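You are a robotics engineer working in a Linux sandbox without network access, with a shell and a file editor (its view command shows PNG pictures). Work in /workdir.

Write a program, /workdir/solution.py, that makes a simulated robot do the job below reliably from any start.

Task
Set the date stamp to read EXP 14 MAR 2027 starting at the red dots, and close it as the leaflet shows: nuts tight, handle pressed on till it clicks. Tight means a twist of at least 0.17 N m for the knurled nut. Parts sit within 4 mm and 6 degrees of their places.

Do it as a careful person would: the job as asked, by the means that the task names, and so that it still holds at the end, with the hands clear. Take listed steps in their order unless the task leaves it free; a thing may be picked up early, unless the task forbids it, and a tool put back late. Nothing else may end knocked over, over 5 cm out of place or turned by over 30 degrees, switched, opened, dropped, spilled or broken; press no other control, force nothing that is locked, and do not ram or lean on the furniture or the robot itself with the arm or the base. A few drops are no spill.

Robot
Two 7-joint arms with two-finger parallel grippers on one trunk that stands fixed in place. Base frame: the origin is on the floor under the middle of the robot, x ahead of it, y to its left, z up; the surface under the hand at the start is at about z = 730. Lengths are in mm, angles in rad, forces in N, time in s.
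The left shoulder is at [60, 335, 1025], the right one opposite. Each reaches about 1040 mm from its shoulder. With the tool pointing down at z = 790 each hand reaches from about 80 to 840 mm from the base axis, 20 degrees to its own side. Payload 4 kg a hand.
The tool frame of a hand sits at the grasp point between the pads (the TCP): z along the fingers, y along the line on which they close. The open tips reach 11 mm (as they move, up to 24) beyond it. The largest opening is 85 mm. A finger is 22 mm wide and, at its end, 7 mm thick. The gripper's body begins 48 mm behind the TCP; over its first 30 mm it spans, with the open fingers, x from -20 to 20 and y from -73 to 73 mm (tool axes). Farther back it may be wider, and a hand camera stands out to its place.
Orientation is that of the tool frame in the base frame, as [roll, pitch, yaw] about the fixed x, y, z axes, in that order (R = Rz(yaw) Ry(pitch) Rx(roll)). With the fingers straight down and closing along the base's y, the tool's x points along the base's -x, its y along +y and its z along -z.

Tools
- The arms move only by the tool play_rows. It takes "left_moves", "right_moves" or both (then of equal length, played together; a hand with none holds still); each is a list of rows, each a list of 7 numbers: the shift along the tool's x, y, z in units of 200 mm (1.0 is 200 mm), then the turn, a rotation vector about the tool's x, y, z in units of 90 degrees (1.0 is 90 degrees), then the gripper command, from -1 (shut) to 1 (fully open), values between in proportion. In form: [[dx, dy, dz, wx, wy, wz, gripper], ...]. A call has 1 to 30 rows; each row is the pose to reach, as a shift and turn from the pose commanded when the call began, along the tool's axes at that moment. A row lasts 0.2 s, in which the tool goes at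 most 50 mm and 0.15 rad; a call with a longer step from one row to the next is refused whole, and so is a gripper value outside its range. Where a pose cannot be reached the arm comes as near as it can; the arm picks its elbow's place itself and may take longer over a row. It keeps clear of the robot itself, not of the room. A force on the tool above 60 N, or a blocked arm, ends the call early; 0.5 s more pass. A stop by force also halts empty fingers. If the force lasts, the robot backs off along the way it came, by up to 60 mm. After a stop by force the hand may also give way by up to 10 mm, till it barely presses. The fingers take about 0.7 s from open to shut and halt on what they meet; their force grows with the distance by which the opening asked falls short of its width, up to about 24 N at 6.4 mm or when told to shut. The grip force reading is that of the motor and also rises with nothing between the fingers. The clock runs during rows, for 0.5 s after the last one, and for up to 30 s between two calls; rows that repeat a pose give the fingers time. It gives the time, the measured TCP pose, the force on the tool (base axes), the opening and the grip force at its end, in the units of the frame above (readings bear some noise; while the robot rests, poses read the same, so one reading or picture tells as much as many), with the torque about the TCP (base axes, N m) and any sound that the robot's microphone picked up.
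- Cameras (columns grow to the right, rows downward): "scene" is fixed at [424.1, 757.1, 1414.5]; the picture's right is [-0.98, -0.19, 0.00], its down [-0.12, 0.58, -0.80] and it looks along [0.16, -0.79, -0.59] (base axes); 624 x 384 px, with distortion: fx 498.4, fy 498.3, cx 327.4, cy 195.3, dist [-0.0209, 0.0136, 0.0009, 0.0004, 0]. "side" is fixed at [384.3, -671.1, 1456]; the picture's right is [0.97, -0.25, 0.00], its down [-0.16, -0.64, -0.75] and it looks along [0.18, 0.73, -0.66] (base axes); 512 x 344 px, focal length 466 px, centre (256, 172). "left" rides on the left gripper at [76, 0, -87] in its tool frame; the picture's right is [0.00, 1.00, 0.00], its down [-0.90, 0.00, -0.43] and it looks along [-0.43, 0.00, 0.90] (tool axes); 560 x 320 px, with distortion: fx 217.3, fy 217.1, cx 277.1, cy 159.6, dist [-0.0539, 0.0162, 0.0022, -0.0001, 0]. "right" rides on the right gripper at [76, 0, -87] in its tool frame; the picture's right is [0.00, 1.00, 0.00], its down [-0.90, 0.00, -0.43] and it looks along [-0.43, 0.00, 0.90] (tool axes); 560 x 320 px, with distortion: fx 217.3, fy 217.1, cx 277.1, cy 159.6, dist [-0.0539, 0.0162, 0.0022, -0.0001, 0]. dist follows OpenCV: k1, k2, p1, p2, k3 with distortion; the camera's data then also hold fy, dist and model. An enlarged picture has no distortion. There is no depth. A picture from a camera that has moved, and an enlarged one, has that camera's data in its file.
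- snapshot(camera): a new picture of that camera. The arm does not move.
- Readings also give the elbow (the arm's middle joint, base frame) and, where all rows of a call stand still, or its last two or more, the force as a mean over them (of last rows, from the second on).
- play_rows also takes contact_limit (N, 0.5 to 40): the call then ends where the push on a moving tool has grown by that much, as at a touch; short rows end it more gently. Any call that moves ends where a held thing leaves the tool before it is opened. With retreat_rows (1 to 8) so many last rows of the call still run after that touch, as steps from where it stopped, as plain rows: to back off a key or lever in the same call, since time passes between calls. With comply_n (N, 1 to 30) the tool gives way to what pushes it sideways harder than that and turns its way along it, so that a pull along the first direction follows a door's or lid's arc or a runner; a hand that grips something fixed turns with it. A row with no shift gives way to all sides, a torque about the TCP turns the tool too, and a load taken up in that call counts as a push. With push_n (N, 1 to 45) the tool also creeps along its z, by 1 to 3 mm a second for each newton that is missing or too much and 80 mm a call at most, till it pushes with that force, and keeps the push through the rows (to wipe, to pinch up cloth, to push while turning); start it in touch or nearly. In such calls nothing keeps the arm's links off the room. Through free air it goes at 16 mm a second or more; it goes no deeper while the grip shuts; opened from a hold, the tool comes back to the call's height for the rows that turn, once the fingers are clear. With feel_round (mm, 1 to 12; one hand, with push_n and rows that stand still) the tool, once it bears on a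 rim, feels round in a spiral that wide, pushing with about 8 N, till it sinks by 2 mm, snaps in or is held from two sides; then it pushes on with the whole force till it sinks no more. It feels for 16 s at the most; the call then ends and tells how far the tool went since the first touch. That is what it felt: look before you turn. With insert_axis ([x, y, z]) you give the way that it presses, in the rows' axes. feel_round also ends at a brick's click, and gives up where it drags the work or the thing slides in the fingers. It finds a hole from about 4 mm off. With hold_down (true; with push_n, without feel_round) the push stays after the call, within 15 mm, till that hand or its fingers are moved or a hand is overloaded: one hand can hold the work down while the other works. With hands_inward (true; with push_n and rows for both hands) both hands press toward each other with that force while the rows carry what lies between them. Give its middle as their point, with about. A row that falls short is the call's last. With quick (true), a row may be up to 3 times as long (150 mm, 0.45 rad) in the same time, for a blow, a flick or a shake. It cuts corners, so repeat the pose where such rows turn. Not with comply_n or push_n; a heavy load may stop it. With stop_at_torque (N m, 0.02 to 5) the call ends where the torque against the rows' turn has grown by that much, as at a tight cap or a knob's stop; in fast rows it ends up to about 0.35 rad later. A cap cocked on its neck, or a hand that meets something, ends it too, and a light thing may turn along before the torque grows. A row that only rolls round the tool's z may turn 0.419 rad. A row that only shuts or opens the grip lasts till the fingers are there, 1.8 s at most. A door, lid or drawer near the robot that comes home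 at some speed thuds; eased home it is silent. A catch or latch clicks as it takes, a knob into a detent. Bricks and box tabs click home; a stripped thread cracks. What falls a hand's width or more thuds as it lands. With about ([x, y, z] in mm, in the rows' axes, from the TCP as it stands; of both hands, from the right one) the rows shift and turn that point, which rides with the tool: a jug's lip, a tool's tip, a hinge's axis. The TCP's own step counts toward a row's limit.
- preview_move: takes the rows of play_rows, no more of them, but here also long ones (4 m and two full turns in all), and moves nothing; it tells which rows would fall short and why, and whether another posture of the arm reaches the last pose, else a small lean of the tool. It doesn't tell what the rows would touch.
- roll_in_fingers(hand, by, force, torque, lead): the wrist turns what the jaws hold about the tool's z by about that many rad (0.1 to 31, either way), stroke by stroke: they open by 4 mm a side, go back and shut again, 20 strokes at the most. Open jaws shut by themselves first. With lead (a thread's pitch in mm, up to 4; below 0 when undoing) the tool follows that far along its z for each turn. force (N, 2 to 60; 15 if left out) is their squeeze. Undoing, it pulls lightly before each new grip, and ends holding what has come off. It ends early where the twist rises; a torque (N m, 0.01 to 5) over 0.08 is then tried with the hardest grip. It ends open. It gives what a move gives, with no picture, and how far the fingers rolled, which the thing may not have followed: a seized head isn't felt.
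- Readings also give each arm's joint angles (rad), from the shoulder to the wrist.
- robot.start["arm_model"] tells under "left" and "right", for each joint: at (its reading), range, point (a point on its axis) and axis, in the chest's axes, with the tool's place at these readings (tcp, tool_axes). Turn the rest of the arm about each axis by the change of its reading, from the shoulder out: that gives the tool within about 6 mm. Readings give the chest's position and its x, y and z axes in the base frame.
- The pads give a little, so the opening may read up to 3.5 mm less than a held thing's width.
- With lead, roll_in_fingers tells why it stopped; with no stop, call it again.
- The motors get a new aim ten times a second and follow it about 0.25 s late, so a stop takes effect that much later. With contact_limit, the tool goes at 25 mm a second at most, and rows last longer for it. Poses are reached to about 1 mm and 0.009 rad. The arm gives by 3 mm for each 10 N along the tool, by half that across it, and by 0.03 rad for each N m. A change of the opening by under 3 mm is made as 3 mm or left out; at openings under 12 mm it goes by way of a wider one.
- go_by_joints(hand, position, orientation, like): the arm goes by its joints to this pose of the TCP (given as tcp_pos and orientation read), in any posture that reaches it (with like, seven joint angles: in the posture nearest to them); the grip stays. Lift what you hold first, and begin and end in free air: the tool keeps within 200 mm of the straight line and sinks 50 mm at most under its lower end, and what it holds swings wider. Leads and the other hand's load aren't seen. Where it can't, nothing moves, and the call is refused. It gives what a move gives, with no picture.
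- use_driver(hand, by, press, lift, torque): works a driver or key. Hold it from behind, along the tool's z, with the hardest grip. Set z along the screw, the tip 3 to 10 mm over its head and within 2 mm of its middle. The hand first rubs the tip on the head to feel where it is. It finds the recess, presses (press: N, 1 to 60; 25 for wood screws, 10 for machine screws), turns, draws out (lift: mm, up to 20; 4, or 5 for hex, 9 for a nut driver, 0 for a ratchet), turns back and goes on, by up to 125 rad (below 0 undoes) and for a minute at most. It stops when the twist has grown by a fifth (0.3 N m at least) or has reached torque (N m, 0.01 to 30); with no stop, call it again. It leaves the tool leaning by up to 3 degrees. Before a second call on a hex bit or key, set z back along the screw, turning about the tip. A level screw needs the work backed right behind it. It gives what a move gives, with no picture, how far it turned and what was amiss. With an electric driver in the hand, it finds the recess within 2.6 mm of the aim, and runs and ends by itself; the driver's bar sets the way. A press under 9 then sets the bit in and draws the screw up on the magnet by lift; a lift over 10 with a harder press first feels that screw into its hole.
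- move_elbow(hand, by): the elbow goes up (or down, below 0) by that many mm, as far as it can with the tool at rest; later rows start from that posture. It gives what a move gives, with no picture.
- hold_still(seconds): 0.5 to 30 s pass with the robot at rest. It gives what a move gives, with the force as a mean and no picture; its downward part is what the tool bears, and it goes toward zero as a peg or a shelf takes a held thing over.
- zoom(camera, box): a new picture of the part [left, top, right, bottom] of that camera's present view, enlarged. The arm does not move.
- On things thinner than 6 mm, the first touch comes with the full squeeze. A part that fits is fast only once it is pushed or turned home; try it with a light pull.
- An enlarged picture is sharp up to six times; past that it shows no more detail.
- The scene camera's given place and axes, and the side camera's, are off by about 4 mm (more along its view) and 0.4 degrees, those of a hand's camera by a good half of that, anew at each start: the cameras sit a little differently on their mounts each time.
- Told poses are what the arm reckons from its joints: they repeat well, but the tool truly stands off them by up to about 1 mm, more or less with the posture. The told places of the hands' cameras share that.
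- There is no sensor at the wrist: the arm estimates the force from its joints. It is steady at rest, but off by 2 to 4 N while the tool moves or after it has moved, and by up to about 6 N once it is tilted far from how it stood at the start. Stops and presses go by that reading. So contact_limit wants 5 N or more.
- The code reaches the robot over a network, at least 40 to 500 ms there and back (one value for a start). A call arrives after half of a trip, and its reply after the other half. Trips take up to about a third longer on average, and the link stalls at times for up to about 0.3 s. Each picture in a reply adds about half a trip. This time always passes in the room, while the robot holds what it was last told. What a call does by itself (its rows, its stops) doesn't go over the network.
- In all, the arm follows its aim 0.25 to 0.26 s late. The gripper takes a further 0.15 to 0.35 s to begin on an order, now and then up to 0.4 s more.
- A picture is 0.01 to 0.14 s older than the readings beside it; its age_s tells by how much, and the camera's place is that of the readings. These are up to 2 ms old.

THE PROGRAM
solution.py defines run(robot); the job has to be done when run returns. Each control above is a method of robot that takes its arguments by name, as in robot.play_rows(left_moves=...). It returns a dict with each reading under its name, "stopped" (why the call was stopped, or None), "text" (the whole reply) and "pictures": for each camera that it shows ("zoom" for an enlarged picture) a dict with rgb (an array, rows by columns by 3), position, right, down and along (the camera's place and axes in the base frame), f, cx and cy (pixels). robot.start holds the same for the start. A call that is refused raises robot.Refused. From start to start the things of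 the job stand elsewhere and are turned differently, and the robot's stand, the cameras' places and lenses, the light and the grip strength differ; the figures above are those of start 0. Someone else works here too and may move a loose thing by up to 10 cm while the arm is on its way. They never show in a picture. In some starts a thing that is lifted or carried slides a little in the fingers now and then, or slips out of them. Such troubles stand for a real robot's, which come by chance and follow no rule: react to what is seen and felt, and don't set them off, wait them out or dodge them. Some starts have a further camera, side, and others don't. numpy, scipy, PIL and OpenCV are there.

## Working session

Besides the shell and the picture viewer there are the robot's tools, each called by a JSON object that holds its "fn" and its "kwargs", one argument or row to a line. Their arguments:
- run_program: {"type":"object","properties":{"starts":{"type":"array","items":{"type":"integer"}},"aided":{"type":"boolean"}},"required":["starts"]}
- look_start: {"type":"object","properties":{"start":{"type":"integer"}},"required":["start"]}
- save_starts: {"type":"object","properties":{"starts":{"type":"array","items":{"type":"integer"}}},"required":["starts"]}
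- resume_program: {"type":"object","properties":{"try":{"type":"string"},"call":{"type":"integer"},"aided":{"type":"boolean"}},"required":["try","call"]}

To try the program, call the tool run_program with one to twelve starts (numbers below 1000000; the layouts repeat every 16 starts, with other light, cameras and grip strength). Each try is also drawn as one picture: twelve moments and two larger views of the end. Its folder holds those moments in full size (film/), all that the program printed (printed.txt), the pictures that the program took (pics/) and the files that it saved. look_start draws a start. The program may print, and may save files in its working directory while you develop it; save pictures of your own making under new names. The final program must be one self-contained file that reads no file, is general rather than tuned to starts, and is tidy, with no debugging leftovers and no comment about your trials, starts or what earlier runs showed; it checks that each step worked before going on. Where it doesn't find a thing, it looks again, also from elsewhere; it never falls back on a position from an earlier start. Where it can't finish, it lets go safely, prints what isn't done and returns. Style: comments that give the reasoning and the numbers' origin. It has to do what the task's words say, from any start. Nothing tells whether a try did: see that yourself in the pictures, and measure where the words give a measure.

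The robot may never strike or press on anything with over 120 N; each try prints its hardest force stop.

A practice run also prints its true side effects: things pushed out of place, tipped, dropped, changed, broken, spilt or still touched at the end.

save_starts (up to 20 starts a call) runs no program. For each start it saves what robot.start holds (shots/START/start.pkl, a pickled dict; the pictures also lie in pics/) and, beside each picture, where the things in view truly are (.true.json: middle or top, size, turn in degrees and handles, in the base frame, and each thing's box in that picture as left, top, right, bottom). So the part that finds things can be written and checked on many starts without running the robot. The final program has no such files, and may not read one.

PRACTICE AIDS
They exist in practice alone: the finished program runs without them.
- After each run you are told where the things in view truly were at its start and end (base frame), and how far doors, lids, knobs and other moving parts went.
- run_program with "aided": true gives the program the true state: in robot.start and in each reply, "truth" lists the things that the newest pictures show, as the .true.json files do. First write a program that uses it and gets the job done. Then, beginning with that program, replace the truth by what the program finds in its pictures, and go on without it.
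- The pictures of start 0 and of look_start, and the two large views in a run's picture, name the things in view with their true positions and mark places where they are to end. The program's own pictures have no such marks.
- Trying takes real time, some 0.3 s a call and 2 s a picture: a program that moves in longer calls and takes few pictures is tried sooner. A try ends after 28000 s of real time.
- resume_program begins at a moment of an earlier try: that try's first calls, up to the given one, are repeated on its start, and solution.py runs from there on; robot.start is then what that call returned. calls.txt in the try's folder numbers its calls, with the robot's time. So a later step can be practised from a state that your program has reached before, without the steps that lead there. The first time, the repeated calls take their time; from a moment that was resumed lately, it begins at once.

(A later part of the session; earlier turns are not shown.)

```bash
cd /workdir && ls && wc -l src/*.py
```

```text
__pycache__
base0.py
build.py
cal4.pkl
cal7.pkl
dbg.py
ds.py
ed.py
exp1.py
exp2.py
exp3.py
expc.py
fake.py
g1.py
g2.py
g3.py
geo.py
labels.pkl
lg.py
lib.py
log.txt
mksheet.py
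mont.py
pairs.pkl
pics
resume.txt
runs
shots
solution.py
src
start0
t1.py
t10.py
t11.py
t12.py
t13.py
t14.py
t15.py
t16.py
t17.py
t18.py
t2.py
t3.py
t4.py
t5.py
t6.py
t7.py
t8.py
t9.py
v
   10 src/00_head.py
  127 src/10_geometry.py
   64 src/15_labels.py
  175 src/20_parts.py
  243 src/30_arm.py
  140 src/40_picture.py
  117 src/45_fitting.py
  157 src/50_finding.py
   80 src/60_grasps.py
  170 src/70_bench.py
  272 src/80_handling.py
  293 src/90_job.py
 1848 total
```

```bash
cd /workdir && cat src/00_head.py src/10_geometry.py src/20_parts.py
```

```text
"""Sets the date stamp to EXP 14 MAR 2027 and closes it as its leaflet shows."""
import re
from contextlib import suppress
from functools import cached_property, lru_cache, partial
from itertools import chain, islice, product

import cv2
import numpy as np
from scipy.optimize import least_squares
from scipy.spatial.transform import Rotation

X, Y, Z = np.eye(3)
rad = np.radians


class Trouble(Exception):
    """A step did not work; the message says which."""


class Missed(Trouble):
    """A part is not where it should be, on the board, in the fingers or in the stamp. The step can be tried again."""


class Blocked(Missed):
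    """There is no clear way to where the hand should go."""


# ---------------------------------------------------------------- poses (4 x 4 matrices, mm)

def turn(axis, angle):
    """The pose turned by angle about a unit axis through the origin."""
    x, y, z = axis
    k = np.array([[0, -z, y], [z, 0, -x], [-y, x, 0]])
    return pose(np.eye(3) + np.sin(angle) * k + (1 - np.cos(angle)) * k @ k)


def pose(axes=None, origin=(0, 0, 0)):
    t = np.eye(4)
    if axes is not None:
        t[:3, :3] = axes
    t[:3, 3] = origin
    return t


def shift(x=0, y=0, z=0):
    return pose(None, (x, y, z))


def nudge(six):
    """The pose of a shift and a rotation vector."""
    return pose(cv2.Rodrigues(np.array(six[3:], float))[0], six[:3])


def six(t):
    return np.r_[t[:3, 3], Rotation.from_matrix(t[:3, :3]).as_rotvec()]


def inv(t):
    return pose(t[:3, :3].T, -t[:3, :3].T @ t[:3, 3])


def carry(t, points):
    return np.asarray(points, float) @ t[:3, :3].T + t[:3, 3]


def at(t):
    return t[:3, 3]


def heading(t):
    return np.arctan2(t[1, 0], t[0, 0])


def lean(t):
    """Angle between a pose's z and the vertical."""
    return np.arccos(np.clip(t[2, 2], -1, 1))


def raised(t, by):
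    return shift(z=by) @ t


def level(t, z=None):
    """The upright pose nearest to t, at height z if given."""
    return shift(t[0, 3], t[1, 3], t[2, 3] if z is None else z) @ turn(Z, heading(t))


def gap(a, b):
    return np.linalg.norm(at(a) - at(b))


def wrap(angle):
    return (angle + np.pi) % (2 * np.pi) - np.pi


def unit(v):
    return v / np.linalg.norm(v, axis=-1, keepdims=True)


def aimed(yaw, tilt):
    """Tool axes from degrees. Yaw 0, tilt 0: fingers down, closing along y, camera towards -x.
    Tilt turns about the closing line; above 0 it lifts the camera over the fingertips."""
    return turn(Z, rad(yaw)) @ turn(Y, np.pi + rad(tilt))


def shell(low, high, step):
    """Points on the faces of a box, at most step apart."""
    ticks = [np.linspace(a, b, int(np.ceil((b - a) / step)) + 1) for a, b in zip(low, high)]
    points = np.stack(np.meshgrid(*ticks), -1).reshape(-1, 3)
    return points[(np.isclose(points, low) | np.isclose(points, high)).any(1)]


class Box:
    """An obstacle: the corners low and high in the axes of a pose, grown by a margin."""

    def __init__(self, t, low, high, margin=0.0):
        self.pose = t @ shift(*np.add(low, high) / 2)
        self.half = np.subtract(high, low) / 2 + margin

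    def distance(self, points):
        out = np.abs((points - at(self.pose)) @ self.pose[:3, :3]) - self.half
        return np.linalg.norm(np.maximum(out, 0), axis=-1) + np.minimum(out.max(-1), 0)


def clearance(some_balls, boxes):
    """Least distance between balls (rows of x, y, z, radius) and boxes."""
    return min((box.distance(some_balls[:, :3]) - some_balls[:, 3]).min() for box in boxes)


def balls(points, radius):
    return np.c_[points, np.full(len(points), float(radius))]


def moved(t, some_balls):
    return np.c_[carry(t, some_balls[:, :3]), some_balls[:, 3]]




# ---------------------------------------------------------------- shapes
# Edges are rows of place and direction. A skin is rows of place, outward normal times area, and colour.

MAT, WOOD, BRASS, RED, DARK, GREY, GLASS = range(7)


def straight(a, b, count):
    a, b = np.array(a, float), np.array(b, float)
    return np.c_[a + np.outer(np.arange(count) + 0.5, b - a) / count, np.tile(unit(b - a), (count, 1))]


def circle(middle, radius, count):
    angle = np.arange(count) * 2 * np.pi / count
    out = np.c_[np.cos(angle), np.sin(angle), 0 * angle]
    return np.c_[middle + radius * out, np.cross(Z, out)]


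def rectangle(x, y, z, step):
    corners = np.array([(-x, -y, z), (x, -y, z), (x, y, z), (-x, y, z)])
    return np.vstack([straight(a + unit(b - a), b - unit(b - a), int(np.linalg.norm(b - a) / step))
                      for a, b in zip(corners, np.roll(corners, -1, 0))])


def cells(low, high, step):
    """The middles of the cells that a box, a face or a line is cut into."""
    counts = np.maximum(1, np.rint(np.subtract(high, low) / step)).astype(int)
    ticks = [a + (b - a) * (np.arange(n) + 0.5) / n for a, b, n in zip(low, high, counts)]
    return np.stack(np.meshgrid(*ticks), -1).reshape(-1, 3)


def face(low, high, normal, colour, step=2.0):
    points, size = cells(low, high, step), np.subtract(high, low)
    return np.c_[points, np.tile([*normal * size[size > 0].prod() / len(points), colour], (len(points), 1))]


def box_skin(x, y, bottom, top, colour, lid=None, base=None, step=2.0):
    ends = [(z, way, shade) for z, way, shade in ((top, Z, lid), (bottom, -Z, base)) if shade is not None]
    return np.vstack([*(face((s * x, -y, bottom), (s * x, y, top), s * X, colour, step) for s in (-1, 1)),
                      *(face((-x, s * y, bottom), (x, s * y, top), s * Y, colour, step) for s in (-1, 1)),
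                      *(face((-x, -y, z), (x, y, z), way, shade, step) for z, way, shade in ends)])


def round_skin(outline, colour, step=2.0):
    """The skin of a turned part, from its (radius, height) outline, bottom to top."""
    rings = []
    for (r0, z0), (r1, z1) in zip(outline, outline[1:]):
        middles = straight((r0, 0, z0), (r1, 0, z1), max(1, round(np.hypot(r1 - r0, z1 - z0) / step)))
        for radius, _, z in middles[:, :3]:
            out = circle(0, 1, max(4, round(2 * np.pi * radius / step)))[:, :3]
            normal = (out * (z1 - z0) - Z * (r1 - r0)) * 2 * np.pi * radius / (len(out) * len(middles))
            rings.append(np.c_[radius * out + z * Z, normal, np.full(len(out), colour)])
    return np.vstack(rings)


# ---------------------------------------------------------------- the stamp's parts
# All sizes are measured in calibrated pictures. The frame's axes: origin in the middle of its top,
# x from the red dots to the far end, y towards the leaflet (up, as the text reads), z up.

BOARD, TABLE = -18.0, -30.0           # heights of the green board and of the table
BOARD_SIZE = ((-305, -200), (305, 350))
LEAFLET_FOOT = 146.0
WALL = 510.0                          # behind the table
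SEARCHED = ((-375, -250), (375, 300))  # loose things lie on the board or just beside it
SLOT_END = 77.8
TYPE_TOP = 16.5                       # of seated blocks and the wedge; the plate lies on it
STUDS, STUD_TOP = (-94.0, 94.0), 41.5
FRAME_EDGES = np.vstack([
    rectangle(106.45, 19.12, 0, 4), rectangle(78.2, 12.14, 0, 4),
    *(straight((-76, y, -12), (76, y, -12), 24) for y in (-8.56, 8.56)),       # the ledges in the slot
    *(circle((-94.1, y, 0), 5.95, 20) for y in (-12, 12)),                     # the red dots
    *(circle((x, 0, STUD_TOP), 1.96, 12) for x in STUDS)])
FRAME_SKIN = np.vstack([
    *(face((-98, y - 4, 0), (-90, y + 4, 0), 8 * Z, RED) for y in (-12, 12)),    # the small dots count eightfold
    *(face((-78, y - 3, 0), (106, y + 3, 0), Z, GREY, 4) for y in (-15.5, 15.5)),
    face((79, -12, 0), (106, 12, 0), Z, GREY, 4),
    *(face((-70, y - 3, BOARD), (70, y + 3, BOARD), Z, MAT, 6) for y in (-40, 40))])


class Kind:
    """A kind of loose part. Its axes have their origin in its middle, z up as it is fitted.
    solids: the corners of boxes round it. tilts: the ways it can lie. spins: the turns about z that
    leave it the same. sides: where the pads can take it, as the turn about z, the width between the
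    pads and the corners of the face or line that they touch. slant: how many degrees the tool may lean
    when it fits the part."""

    def __init__(self, name, solids, skin, tilts, sides, spins=(0,), slant=20, edges=None, label=None):
        self.name, self.solids, self.skin, self.sides, self.slant = name, solids, skin, sides, slant
        self.edges, self.label, self.half = edges, label, np.abs(skin[:, :3]).max(0)
        self.spins = np.array([turn(Z, rad(angle)) for angle in spins])
        self.rests = [self.resting(turn(axis, rad(angle))) for axis, angle in tilts]
        self.upright = self.resting(np.eye(4))
        self.balls = balls(np.vstack([shell(*solid, 8) for solid in solids]), 1)
        if label is not None:
            rows, columns = np.indices(label.shape).reshape(2, -1)
            cell = np.c_[columns + 0.5 - self.half[0], self.half[1] - 0.5 - rows] * LABEL_CELL
            self.label_points = np.insert(cell, 2, self.half[2], axis=1)

    def resting(self, t):
        """The pose t, raised so that the part just touches the height 0."""
        return raised(t, -carry(t, self.skin[:, :3])[:, 2].min())

    def settled(self, t):
        """The way of lying that is nearest to the pose t."""
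        return max(self.rests + [self.upright], key=lambda rest: rest[2, :3] @ t[2, :3])


def block(name, width, tilts, label=None):
    """A wooden block on a red rubber foot."""
    x = width / 2
    skin = np.vstack([box_skin(x, 11, -11.5, 16.5, WOOD, lid=GREY), box_skin(x - 1, 7.5, -16.5, -11.5, RED, base=RED)])
    return Kind(name, [((-x, -11, -16.5), (x, 11, 16.5))], skin, tilts, label=label,
                sides=[(0, 22, (-x, 0, -11.5), (x, 0, 16.5)), (90, width, (-11, 0, -11.5), (11, 0, 16.5))])


UPRIGHT, ON_A_SIDE, ON_ITS_HEAD = [(Y, 0)], [(Y, 90), (X, 90)], [(Y, 180)]
ANY_TURN = range(0, 360, 15)
BLOCKS = {name: block(name, label.shape[1], UPRIGHT, label) for name, label in LABELS.items()}
# a block whose label does not face up is known by its width alone till it is stood up
TIPPED = [block("tipped block", width, ON_A_SIDE + ON_ITS_HEAD) for width in (14, 28)]
WEDGE = Kind("wedge", [((-7, -11, -14), (7, 11, 14))],
             np.vstack([box_skin(7, 11, -8, 14, BRASS, lid=BRASS), box_skin(5, 11, -14, -8, BRASS, base=BRASS)]),
             UPRIGHT + ON_A_SIDE, [(0, 22, (-7, 0, -14), (7, 0, 14)), (90, 14, (-11, 0, -8), (11, 0, 14))],
             spins=(0, 180), edges=rectangle(6.7, 10.72, 14, 1))
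NUT = Kind("nut", [((-12, -12, -6.5), (12, 12, 6.5))], round_skin([(4, -6.5), (12, -6.5), (12, 6.5), (4, 6.5)], DARK),
           UPRIGHT + [(Y, 90)], [(0, 24, (0, 0, -6.5), (0, 0, 6.5))], spins=ANY_TURN, slant=4,
           edges=np.vstack([circle((0, 0, 6.5), 11.6, 48), circle((0, 0, 6.5), 3.7, 32)]))
HANDLE = Kind("handle", [((-12, -12, -34.5), (12, 12, 4)), ((-18, -18, 4), (18, 18, 34.5))],
              round_skin([(5, -34.5), (12, -34.5), (12, -16.5), (10.8, -16.5), (9, -7.5), (10.8, 1.5), (17, 11.5),
                          (18, 21.5), (14, 30), (6.5, 34), (0, 34.5)], RED, 2.5),
              UPRIGHT + [(Y, 84)], [(0, 36, (0, 0, 14), (0, 0, 26))], spins=ANY_TURN)
PIN_TOP = 21.0                        # in the plate's axes
# The pin is the only hold on the plate that lets the hand lean towards the robot.
PLATE = Kind("plate", [((-107, -14, -5), (107, 14, 5)), ((-4, -4, 5), (4, 4, PIN_TOP))],
             box_skin(107, 14, -5, 5, GLASS, lid=GLASS, base=GLASS, step=3), UPRIGHT,
             [(90, 8, (0, 0, 5), (0, 0, PIN_TOP))], spins=(0, 180), slant=30,
             edges=np.vstack([rectangle(106.7, 13.85, 4.7, 3), circle((0, 0, PIN_TOP - 0.3), 3.75, 20),
                              *(circle((x, 0, 4.7), 3.7, 20) for x in STUDS)]))


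class Thing:
    """A part where it was last seen, and how well it matched the pictures."""

    def __init__(self, kind, t, match=1.0):
        self.kind, self.pose, self.match = kind, t, match

    def boxes(self, margin=0.0):
        return [Box(self.pose, *solid, margin) for solid in self.kind.solids]


def stamp_frame(frame, margin=0.0):
    """The frame, its studs and the two ends of its cradle."""
    return [Box(frame, (-107, -19.5, BOARD), (107, 19.5, 0), margin),
            *(Box(frame, (x - 3, -3, 0), (x + 3, 3, STUD_TOP), margin) for x in STUDS),
            *(Box(frame, (x - 17, -32, BOARD), (x + 17, 32, -8), margin) for x in (-101, 101))]


def leaflet(frame, margin=0.0):
    """Its stand is on the board behind the frame; it leans back by 30 degrees."""
    return Box(frame @ shift(0, LEAFLET_FOOT, BOARD) @ turn(X, rad(-30)), (-212, 0, 0), (212, 40, 308), margin)


def on_board(frame, points, margin=0.0):
    place = carry(inv(frame), points)[..., :2]
    return ((BOARD_SIZE[0] < place - margin) & (place + margin < BOARD_SIZE[1])).all(-1)


def on_frame(frame, point):
    return (np.abs(carry(inv(frame), point)[:2]) < (107, 19.5)).all()


def floor(frame, point):
    """The height of what a thing at this point stands on."""
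    return frame[2, 3] + (BOARD if on_board(frame, point) else TABLE)
```

```bash
cd /workdir && cat src/30_arm.py
```

```text
# ---------------------------------------------------------------- the arms

OPEN = 85.0
START_HEIGHT = 730.0             # of the table, by the task
WRIST = 309.4                    # TCP to the point where the wrist's axes meet (from the arm model)
UPPER_ARM, FOREARM = 420.8, 314.4
REACH = 731.0                    # shoulder to wrist; 4 mm short of the straight arm
LIFT = 50.0                      # takes a part from the board to over the tops of all the others
CAMERA = np.array([75.6, 0, -86.2])   # in the tool frame
CAMERA_TILT = rad(25.5)          # its line of sight leans this much towards the fingers
MOUNT_ERROR = np.array([2, 2, 4, 0.005, 0.005, 0.005])   # how far its told pose is off, by the task


def fingertip(opening):
    """How far the tips reach beyond the TCP: they ride on 57 mm links, 11 mm when open."""
    return min(24.5, np.sqrt(57.2 ** 2 - (opening / 2 - 4.9) ** 2) - 32)


def finger_boxes(opening):
    """Pad, its backing, knuckle and links of the finger on the +y side, as measured in pictures of them."""
    tip, inner = fingertip(opening), opening / 2
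    return [((-11, inner, tip - 38), (11, inner + 7.5, tip)),
            ((-7, inner + 7.5, tip - 38), (7, inner + 14.5, tip - 6)),
            ((-15, inner + 2, tip - 55), (15, inner + 30, tip - 40)),
            ((-18, 20, -90), (18, max(62, inner + 30), tip - 65))]


@lru_cache(maxsize=None)
def hand_balls(opening):
    """The hand's outline in the tool frame. The radii are safety margins: small at the pads, which
    have to come close to things."""
    finger = np.vstack([balls(shell(*box, step), radius) for box, step, radius
                        in zip(finger_boxes(opening), (7.5, 8, 15, 22), (1, 1, 4, 7))])
    return np.vstack([
        finger, finger * (1, -1, 1, 1),
        balls(shell((-18, -24, -80), (18, 24, -50), 18), 4),           # palm
        balls(shell((-55, -19, -120), (-35, 19, -83), 20), 7),         # box opposite the camera
        balls(shell((68, -21, -115), (99, 21, -84), 21), 7),           # camera
        balls(shell((40, -45, -162), (78, 45, -143), 30), 10),         # housing on the wrist
        balls([(0, 0, z) for z in (-115, -145, -180, -215)], 47),
        balls([(0, 0, z) for z in (-260, -WRIST)], 68)])


class Arm:
    """One arm: its kinematics, its last readings and the plain moves."""

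    def __init__(self, link, name):
        self.link, self.name = link, name
        self.side = 1 if name == "left" else -1
        start = link.robot.start
        model = start["arm_model"][name]
        chest = pose(np.array(start["chest axes"]).T, start["chest position"])
        self.zero, self.limits = np.array(model["at"]), np.array(model["range"])
        self.points = carry(chest, model["point"])
        self.axes = unit(np.array(model["axis"]) @ chest[:3, :3].T)
        self.tool = chest @ pose(Rotation.from_matrix(np.array(model["tool_axes"]).T).as_matrix(), model["tcp"])
        self.shoulder = np.r_[self.points[0, 0], self.points[1, 1:]]
        self.lens = {key: start["pictures"][name][key] for key in ("f", "cx", "cy", "rgb")}
        self.start = self.now
        self.order = self.now        # the pose last commanded, from which rows count
        self.opening = OPEN          # the opening last commanded
        self.mount = np.eye(4)       # the camera's true pose in its told pose
        self.held = None             # the Thing in the fingers, its pose in the tool frame
        self.grasp = None            # the Grasp it was taken in
        self.aloft = self.now[2, 3]  # the height at which it last was in free air
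        self.barred = []             # poses that it found no way to

    def read(self, what):
        return np.array(self.link.last[f"{self.name}_{what}"], float)

    @property
    def now(self):
        return pose(Rotation.from_euler("xyz", self.read("orientation")).as_matrix(), self.read("tcp_pos"))

    @property
    def width(self):
        return float(self.read("width"))

    def forward(self, joints):
        """The tool's pose and each joint's point and axis at these joint angles."""
        t, points, axes = np.eye(4), [], []
        for point, axis, angle in zip(self.points, self.axes, joints - self.zero):
            points.append(carry(t, point))
            axes.append(t[:3, :3] @ axis)
            step = turn(axis, angle)
            step[:3, 3] = point - step[:3, :3] @ point
            t = t @ step
        return t @ self.tool, np.array(points), np.array(axes)

    def stretch(self, t):
        return np.linalg.norm(carry(t, (0, 0, -WRIST)) - self.shoulder)

    def posture(self, t, reach=REACH):
        """Joint angles that reach t with the elbow up and room left in every joint, or None."""
        stretch = self.stretch(t)
        if not 300 < stretch < reach or any(gap(t, other) < 25 and np.linalg.norm(six(inv(t) @ other)[3:]) < 0.4
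                                            for other in self.barred):
            return None
        way = carry(t, (0, 0, -WRIST)) - self.shoulder
        bend = np.arccos(min(0.995, (stretch ** 2 - UPPER_ARM ** 2 - FOREARM ** 2) / (2 * UPPER_ARM * FOREARM)))
        lift = (np.arctan2(np.hypot(*way[:2]), way[2])
                - np.arctan2(FOREARM * np.sin(bend), UPPER_ARM + FOREARM * np.cos(bend)))
        free = [0, 1, 3, 4, 5, 6]
        for swivel in (-0.3, 0.35, -0.95):     # swinging the elbow shifts the last joint's dead zone
            q = np.array([-self.side * np.arctan2(way[1], way[0]), lift, swivel, bend, 0, np.pi - lift - bend, 0])
            tool, _, axes = self.forward(q)
            left = inv(tool) @ t
            q[6] = np.arctan2(left[1, 0] - left[0, 1], left[0, 0] + left[1, 1]) * np.sign(axes[6] @ tool[:3, 2])
            for _ in range(25):
                tool, points, axes = self.forward(q)
                # 300 mm per rad weighs turns like shifts
                miss = np.r_[at(t) - at(tool), 300 * cv2.Rodrigues(t[:3, :3] @ tool[:3, :3].T)[0].ravel()]
                if np.linalg.norm(miss) < 0.5:
                    q = wrap(q)
                    room = np.minimum(q - self.limits[:, 0], self.limits[:, 1] - q)
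                    # a nearly straight wrist (sixth joint) would swing round in small moves
                    if (room > (0.1, 0.1, 0.1, 0.02, 0.5, 0.1, 0.2)).all() and q[5] > 0.3:
                        return q
                    break
                slope = np.vstack([np.cross(axes, at(tool) - points).T, 300 * axes.T])[:, free]
                step = np.linalg.solve(slope.T @ slope + 25 * np.eye(6), slope.T @ miss)
                q[free] += step * min(1, 0.5 / np.abs(step).max())
        return None

    def outline(self, joints, opening, loaded=True):
        """Balls round hand, load and forearm at these joint angles."""
        tool, points, _ = self.forward(joints)
        load = [moved(self.held.pose, self.held.kind.balls)] if self.held and loaded else []
        hand = moved(tool, np.vstack([hand_balls(round(opening)), *load]))
        return np.vstack([hand, balls(np.linspace(points[3], points[5], 6), 60)])

    def play(self, poses, **options):
        """Play one row for each of these poses (base frame); returns the reply."""
        rows = [six(inv(self.order) @ t) / (200, 200, 200, np.pi / 2, np.pi / 2, np.pi / 2) for t in poses]
        rows = [[*map(float, row), 2 * self.opening / OPEN - 1] for row in rows]
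        reply = self.link.call("play_rows", **{self.name + "_moves": rows}, **options)
        # after a stop, a push or a row that fell short the arm is not where the rows said
        lost = reply["stopped"] or "push_n" in options or gap(self.now, poses[-1]) > 12
        self.order = self.now if lost else poses[-1]
        self.check_hold()
        return reply

    def roll(self, angle, torque, lead):
        """Turn what is between the fingers stroke by stroke. Returns how far they turned and why they stopped."""
        reply = self.link.call("roll_in_fingers", hand=self.name, by=float(angle), torque=torque, lead=lead)
        self.link.log("keys", [k for k in reply if not k.startswith(("left", "right", "chest"))])  #DBG
        self.order, self.opening = self.now, self.width
        return float(re.search(r"fingers rolled: (\S+)", reply["text"])[1]), reply["stopped"] or ""

    @property
    def holding(self):
        # the pads give by up to 3.5 mm
        return self.held is not None and self.width > self.grasp.width - 4

    def check_hold(self):
        if self.held and not self.holding:
            raise Missed(f"the {self.held.kind.name} left the fingers")

    def line(self, goal, step=20.0, rest=0, **options):
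        """Go straight to goal by step mm a row, then stay for rest rows."""
        way = six(inv(self.order) @ goal)
        count = int(np.clip(np.ceil(max(np.linalg.norm(way[:3]) / step, np.linalg.norm(way[3:]) / 0.1)), 1, 30 - rest))
        return self.play([self.order @ nudge(way * (k + 1) / count) for k in range(count)] + [goal] * rest, **options)

    def steer(self, goal, step=20.0, **options):
        """Like line, but making up for what the last move missed by. Friction keeps the tool up to
        1.5 mm off its order, and steadily so while it moves one way."""
        return self.line(goal @ inv(self.now) @ self.order, step, **options)

    def slide(self, way, step=20.0, **options):
        return self.line(shift(*way) @ self.order, step, **options)

    def set_fingers(self, opening):
        """Open or shut; a row that does nothing else lasts till the fingers are there."""
        if opening != self.opening:
            self.opening = opening
            self.play([self.order] * 2)
        return self.width

    def swing(self, goal, joints):
        reply = self.link.call("go_by_joints", hand=self.name, position=at(goal).tolist(), like=joints.tolist(),
                               orientation=Rotation.from_matrix(goal[:3, :3]).as_euler("xyz").tolist())
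        self.order, self.aloft = self.now if reply["stopped"] else goal, self.now[2, 3]
        self.check_hold()
        if reply["stopped"]:
            raise Missed(f"the {self.name} arm was stopped on its way")

    def camera(self, tool=None):
        """The camera's pose (picture's right, its down, line of sight) with the tool at this pose."""
        tool = self.now if tool is None else tool
        return tool @ shift(*CAMERA) @ turn(Y, -CAMERA_TILT) @ turn(Z, np.pi / 2) @ self.mount

    def picture(self, point, span):
        """An enlarged picture round a point, at least span mm high there if the lens allows."""
        lens = self.lens
        height, width = lens["rgb"].shape[:2]
        x, y, depth = carry(inv(self.camera()), point)
        half = np.array([width, height]) / 2 / np.clip(height * depth / (lens["f"] * span), 1, 6)
        centre = np.clip((lens["cx"] + lens["f"] * x / depth, lens["cy"] + lens["f"] * y / depth),
                         half, (width, height) - half)
        box = np.rint(np.r_[centre - half, centre + half]).astype(int).tolist()
        data = self.link.robot.zoom(camera=self.name, box=box)["pictures"]["zoom"]
        self.link.keep(self, data)  #DBG
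        return Picture(data, self)


class Link:
    """The robot, its latest readings and what its microphone has heard."""

    def __init__(self, robot):
        self.robot, self.last = robot, robot.start
        self.sounds = []
        self.calls, self.pics, self.logf = 0, 0, open("log.txt", "w", buffering=1)  #DBG

    def call(self, control, **arguments):
        self.last = getattr(self.robot, control)(**arguments)
        self.sounds += re.findall(r"heard: (.*)", self.last["text"])
        self.note(control, arguments)  #DBG
        return self.last
#DBG<

    def note(self, control, a):
        self.calls += 1
        r = self.last
        h = a.get("hand") or ("left" if "left_moves" in a else "right")
        o = {k: v for k, v in a.items() if k not in ("left_moves", "right_moves", "hand", "position", "like", "orientation")}
        extra = [l for l in r["text"].split("\n") if not l.startswith(("left_", "right_", "chest", "clock", "left joints", "right joints"))]
        self.log(f"  [{self.calls}] {r['clock']} {control} {h} {o or ''} p{r[h + '_tcp_pos']} F{r[h + '_contact_force']} T{r[h + '_torque']} w{r[h + '_width']} g{r[h + '_grip_force']}", r["stopped"] or "", *extra)

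    def log(self, *a):
        print(*a, file=self.logf)

    def keep(self, arm, data):
        import pickle
        self.calls += 1
        self.pics += 1
        d = dict(data)
        d["rgb"] = cv2.imencode(".png", data["rgb"])[1]
        pickle.dump(dict(data=d, hand=arm.name, tool=arm.now, mount=arm.mount, opening=float(arm.read("width")), truth=self.last.get("truth"), held=arm.held and (arm.held.kind.name, arm.held.pose)), open(f"p{self.calls:04d}.pkl", "wb"))
        self.log(f"  [{self.calls}] picture {arm.name} f{data['f']}")
#DBG>
```

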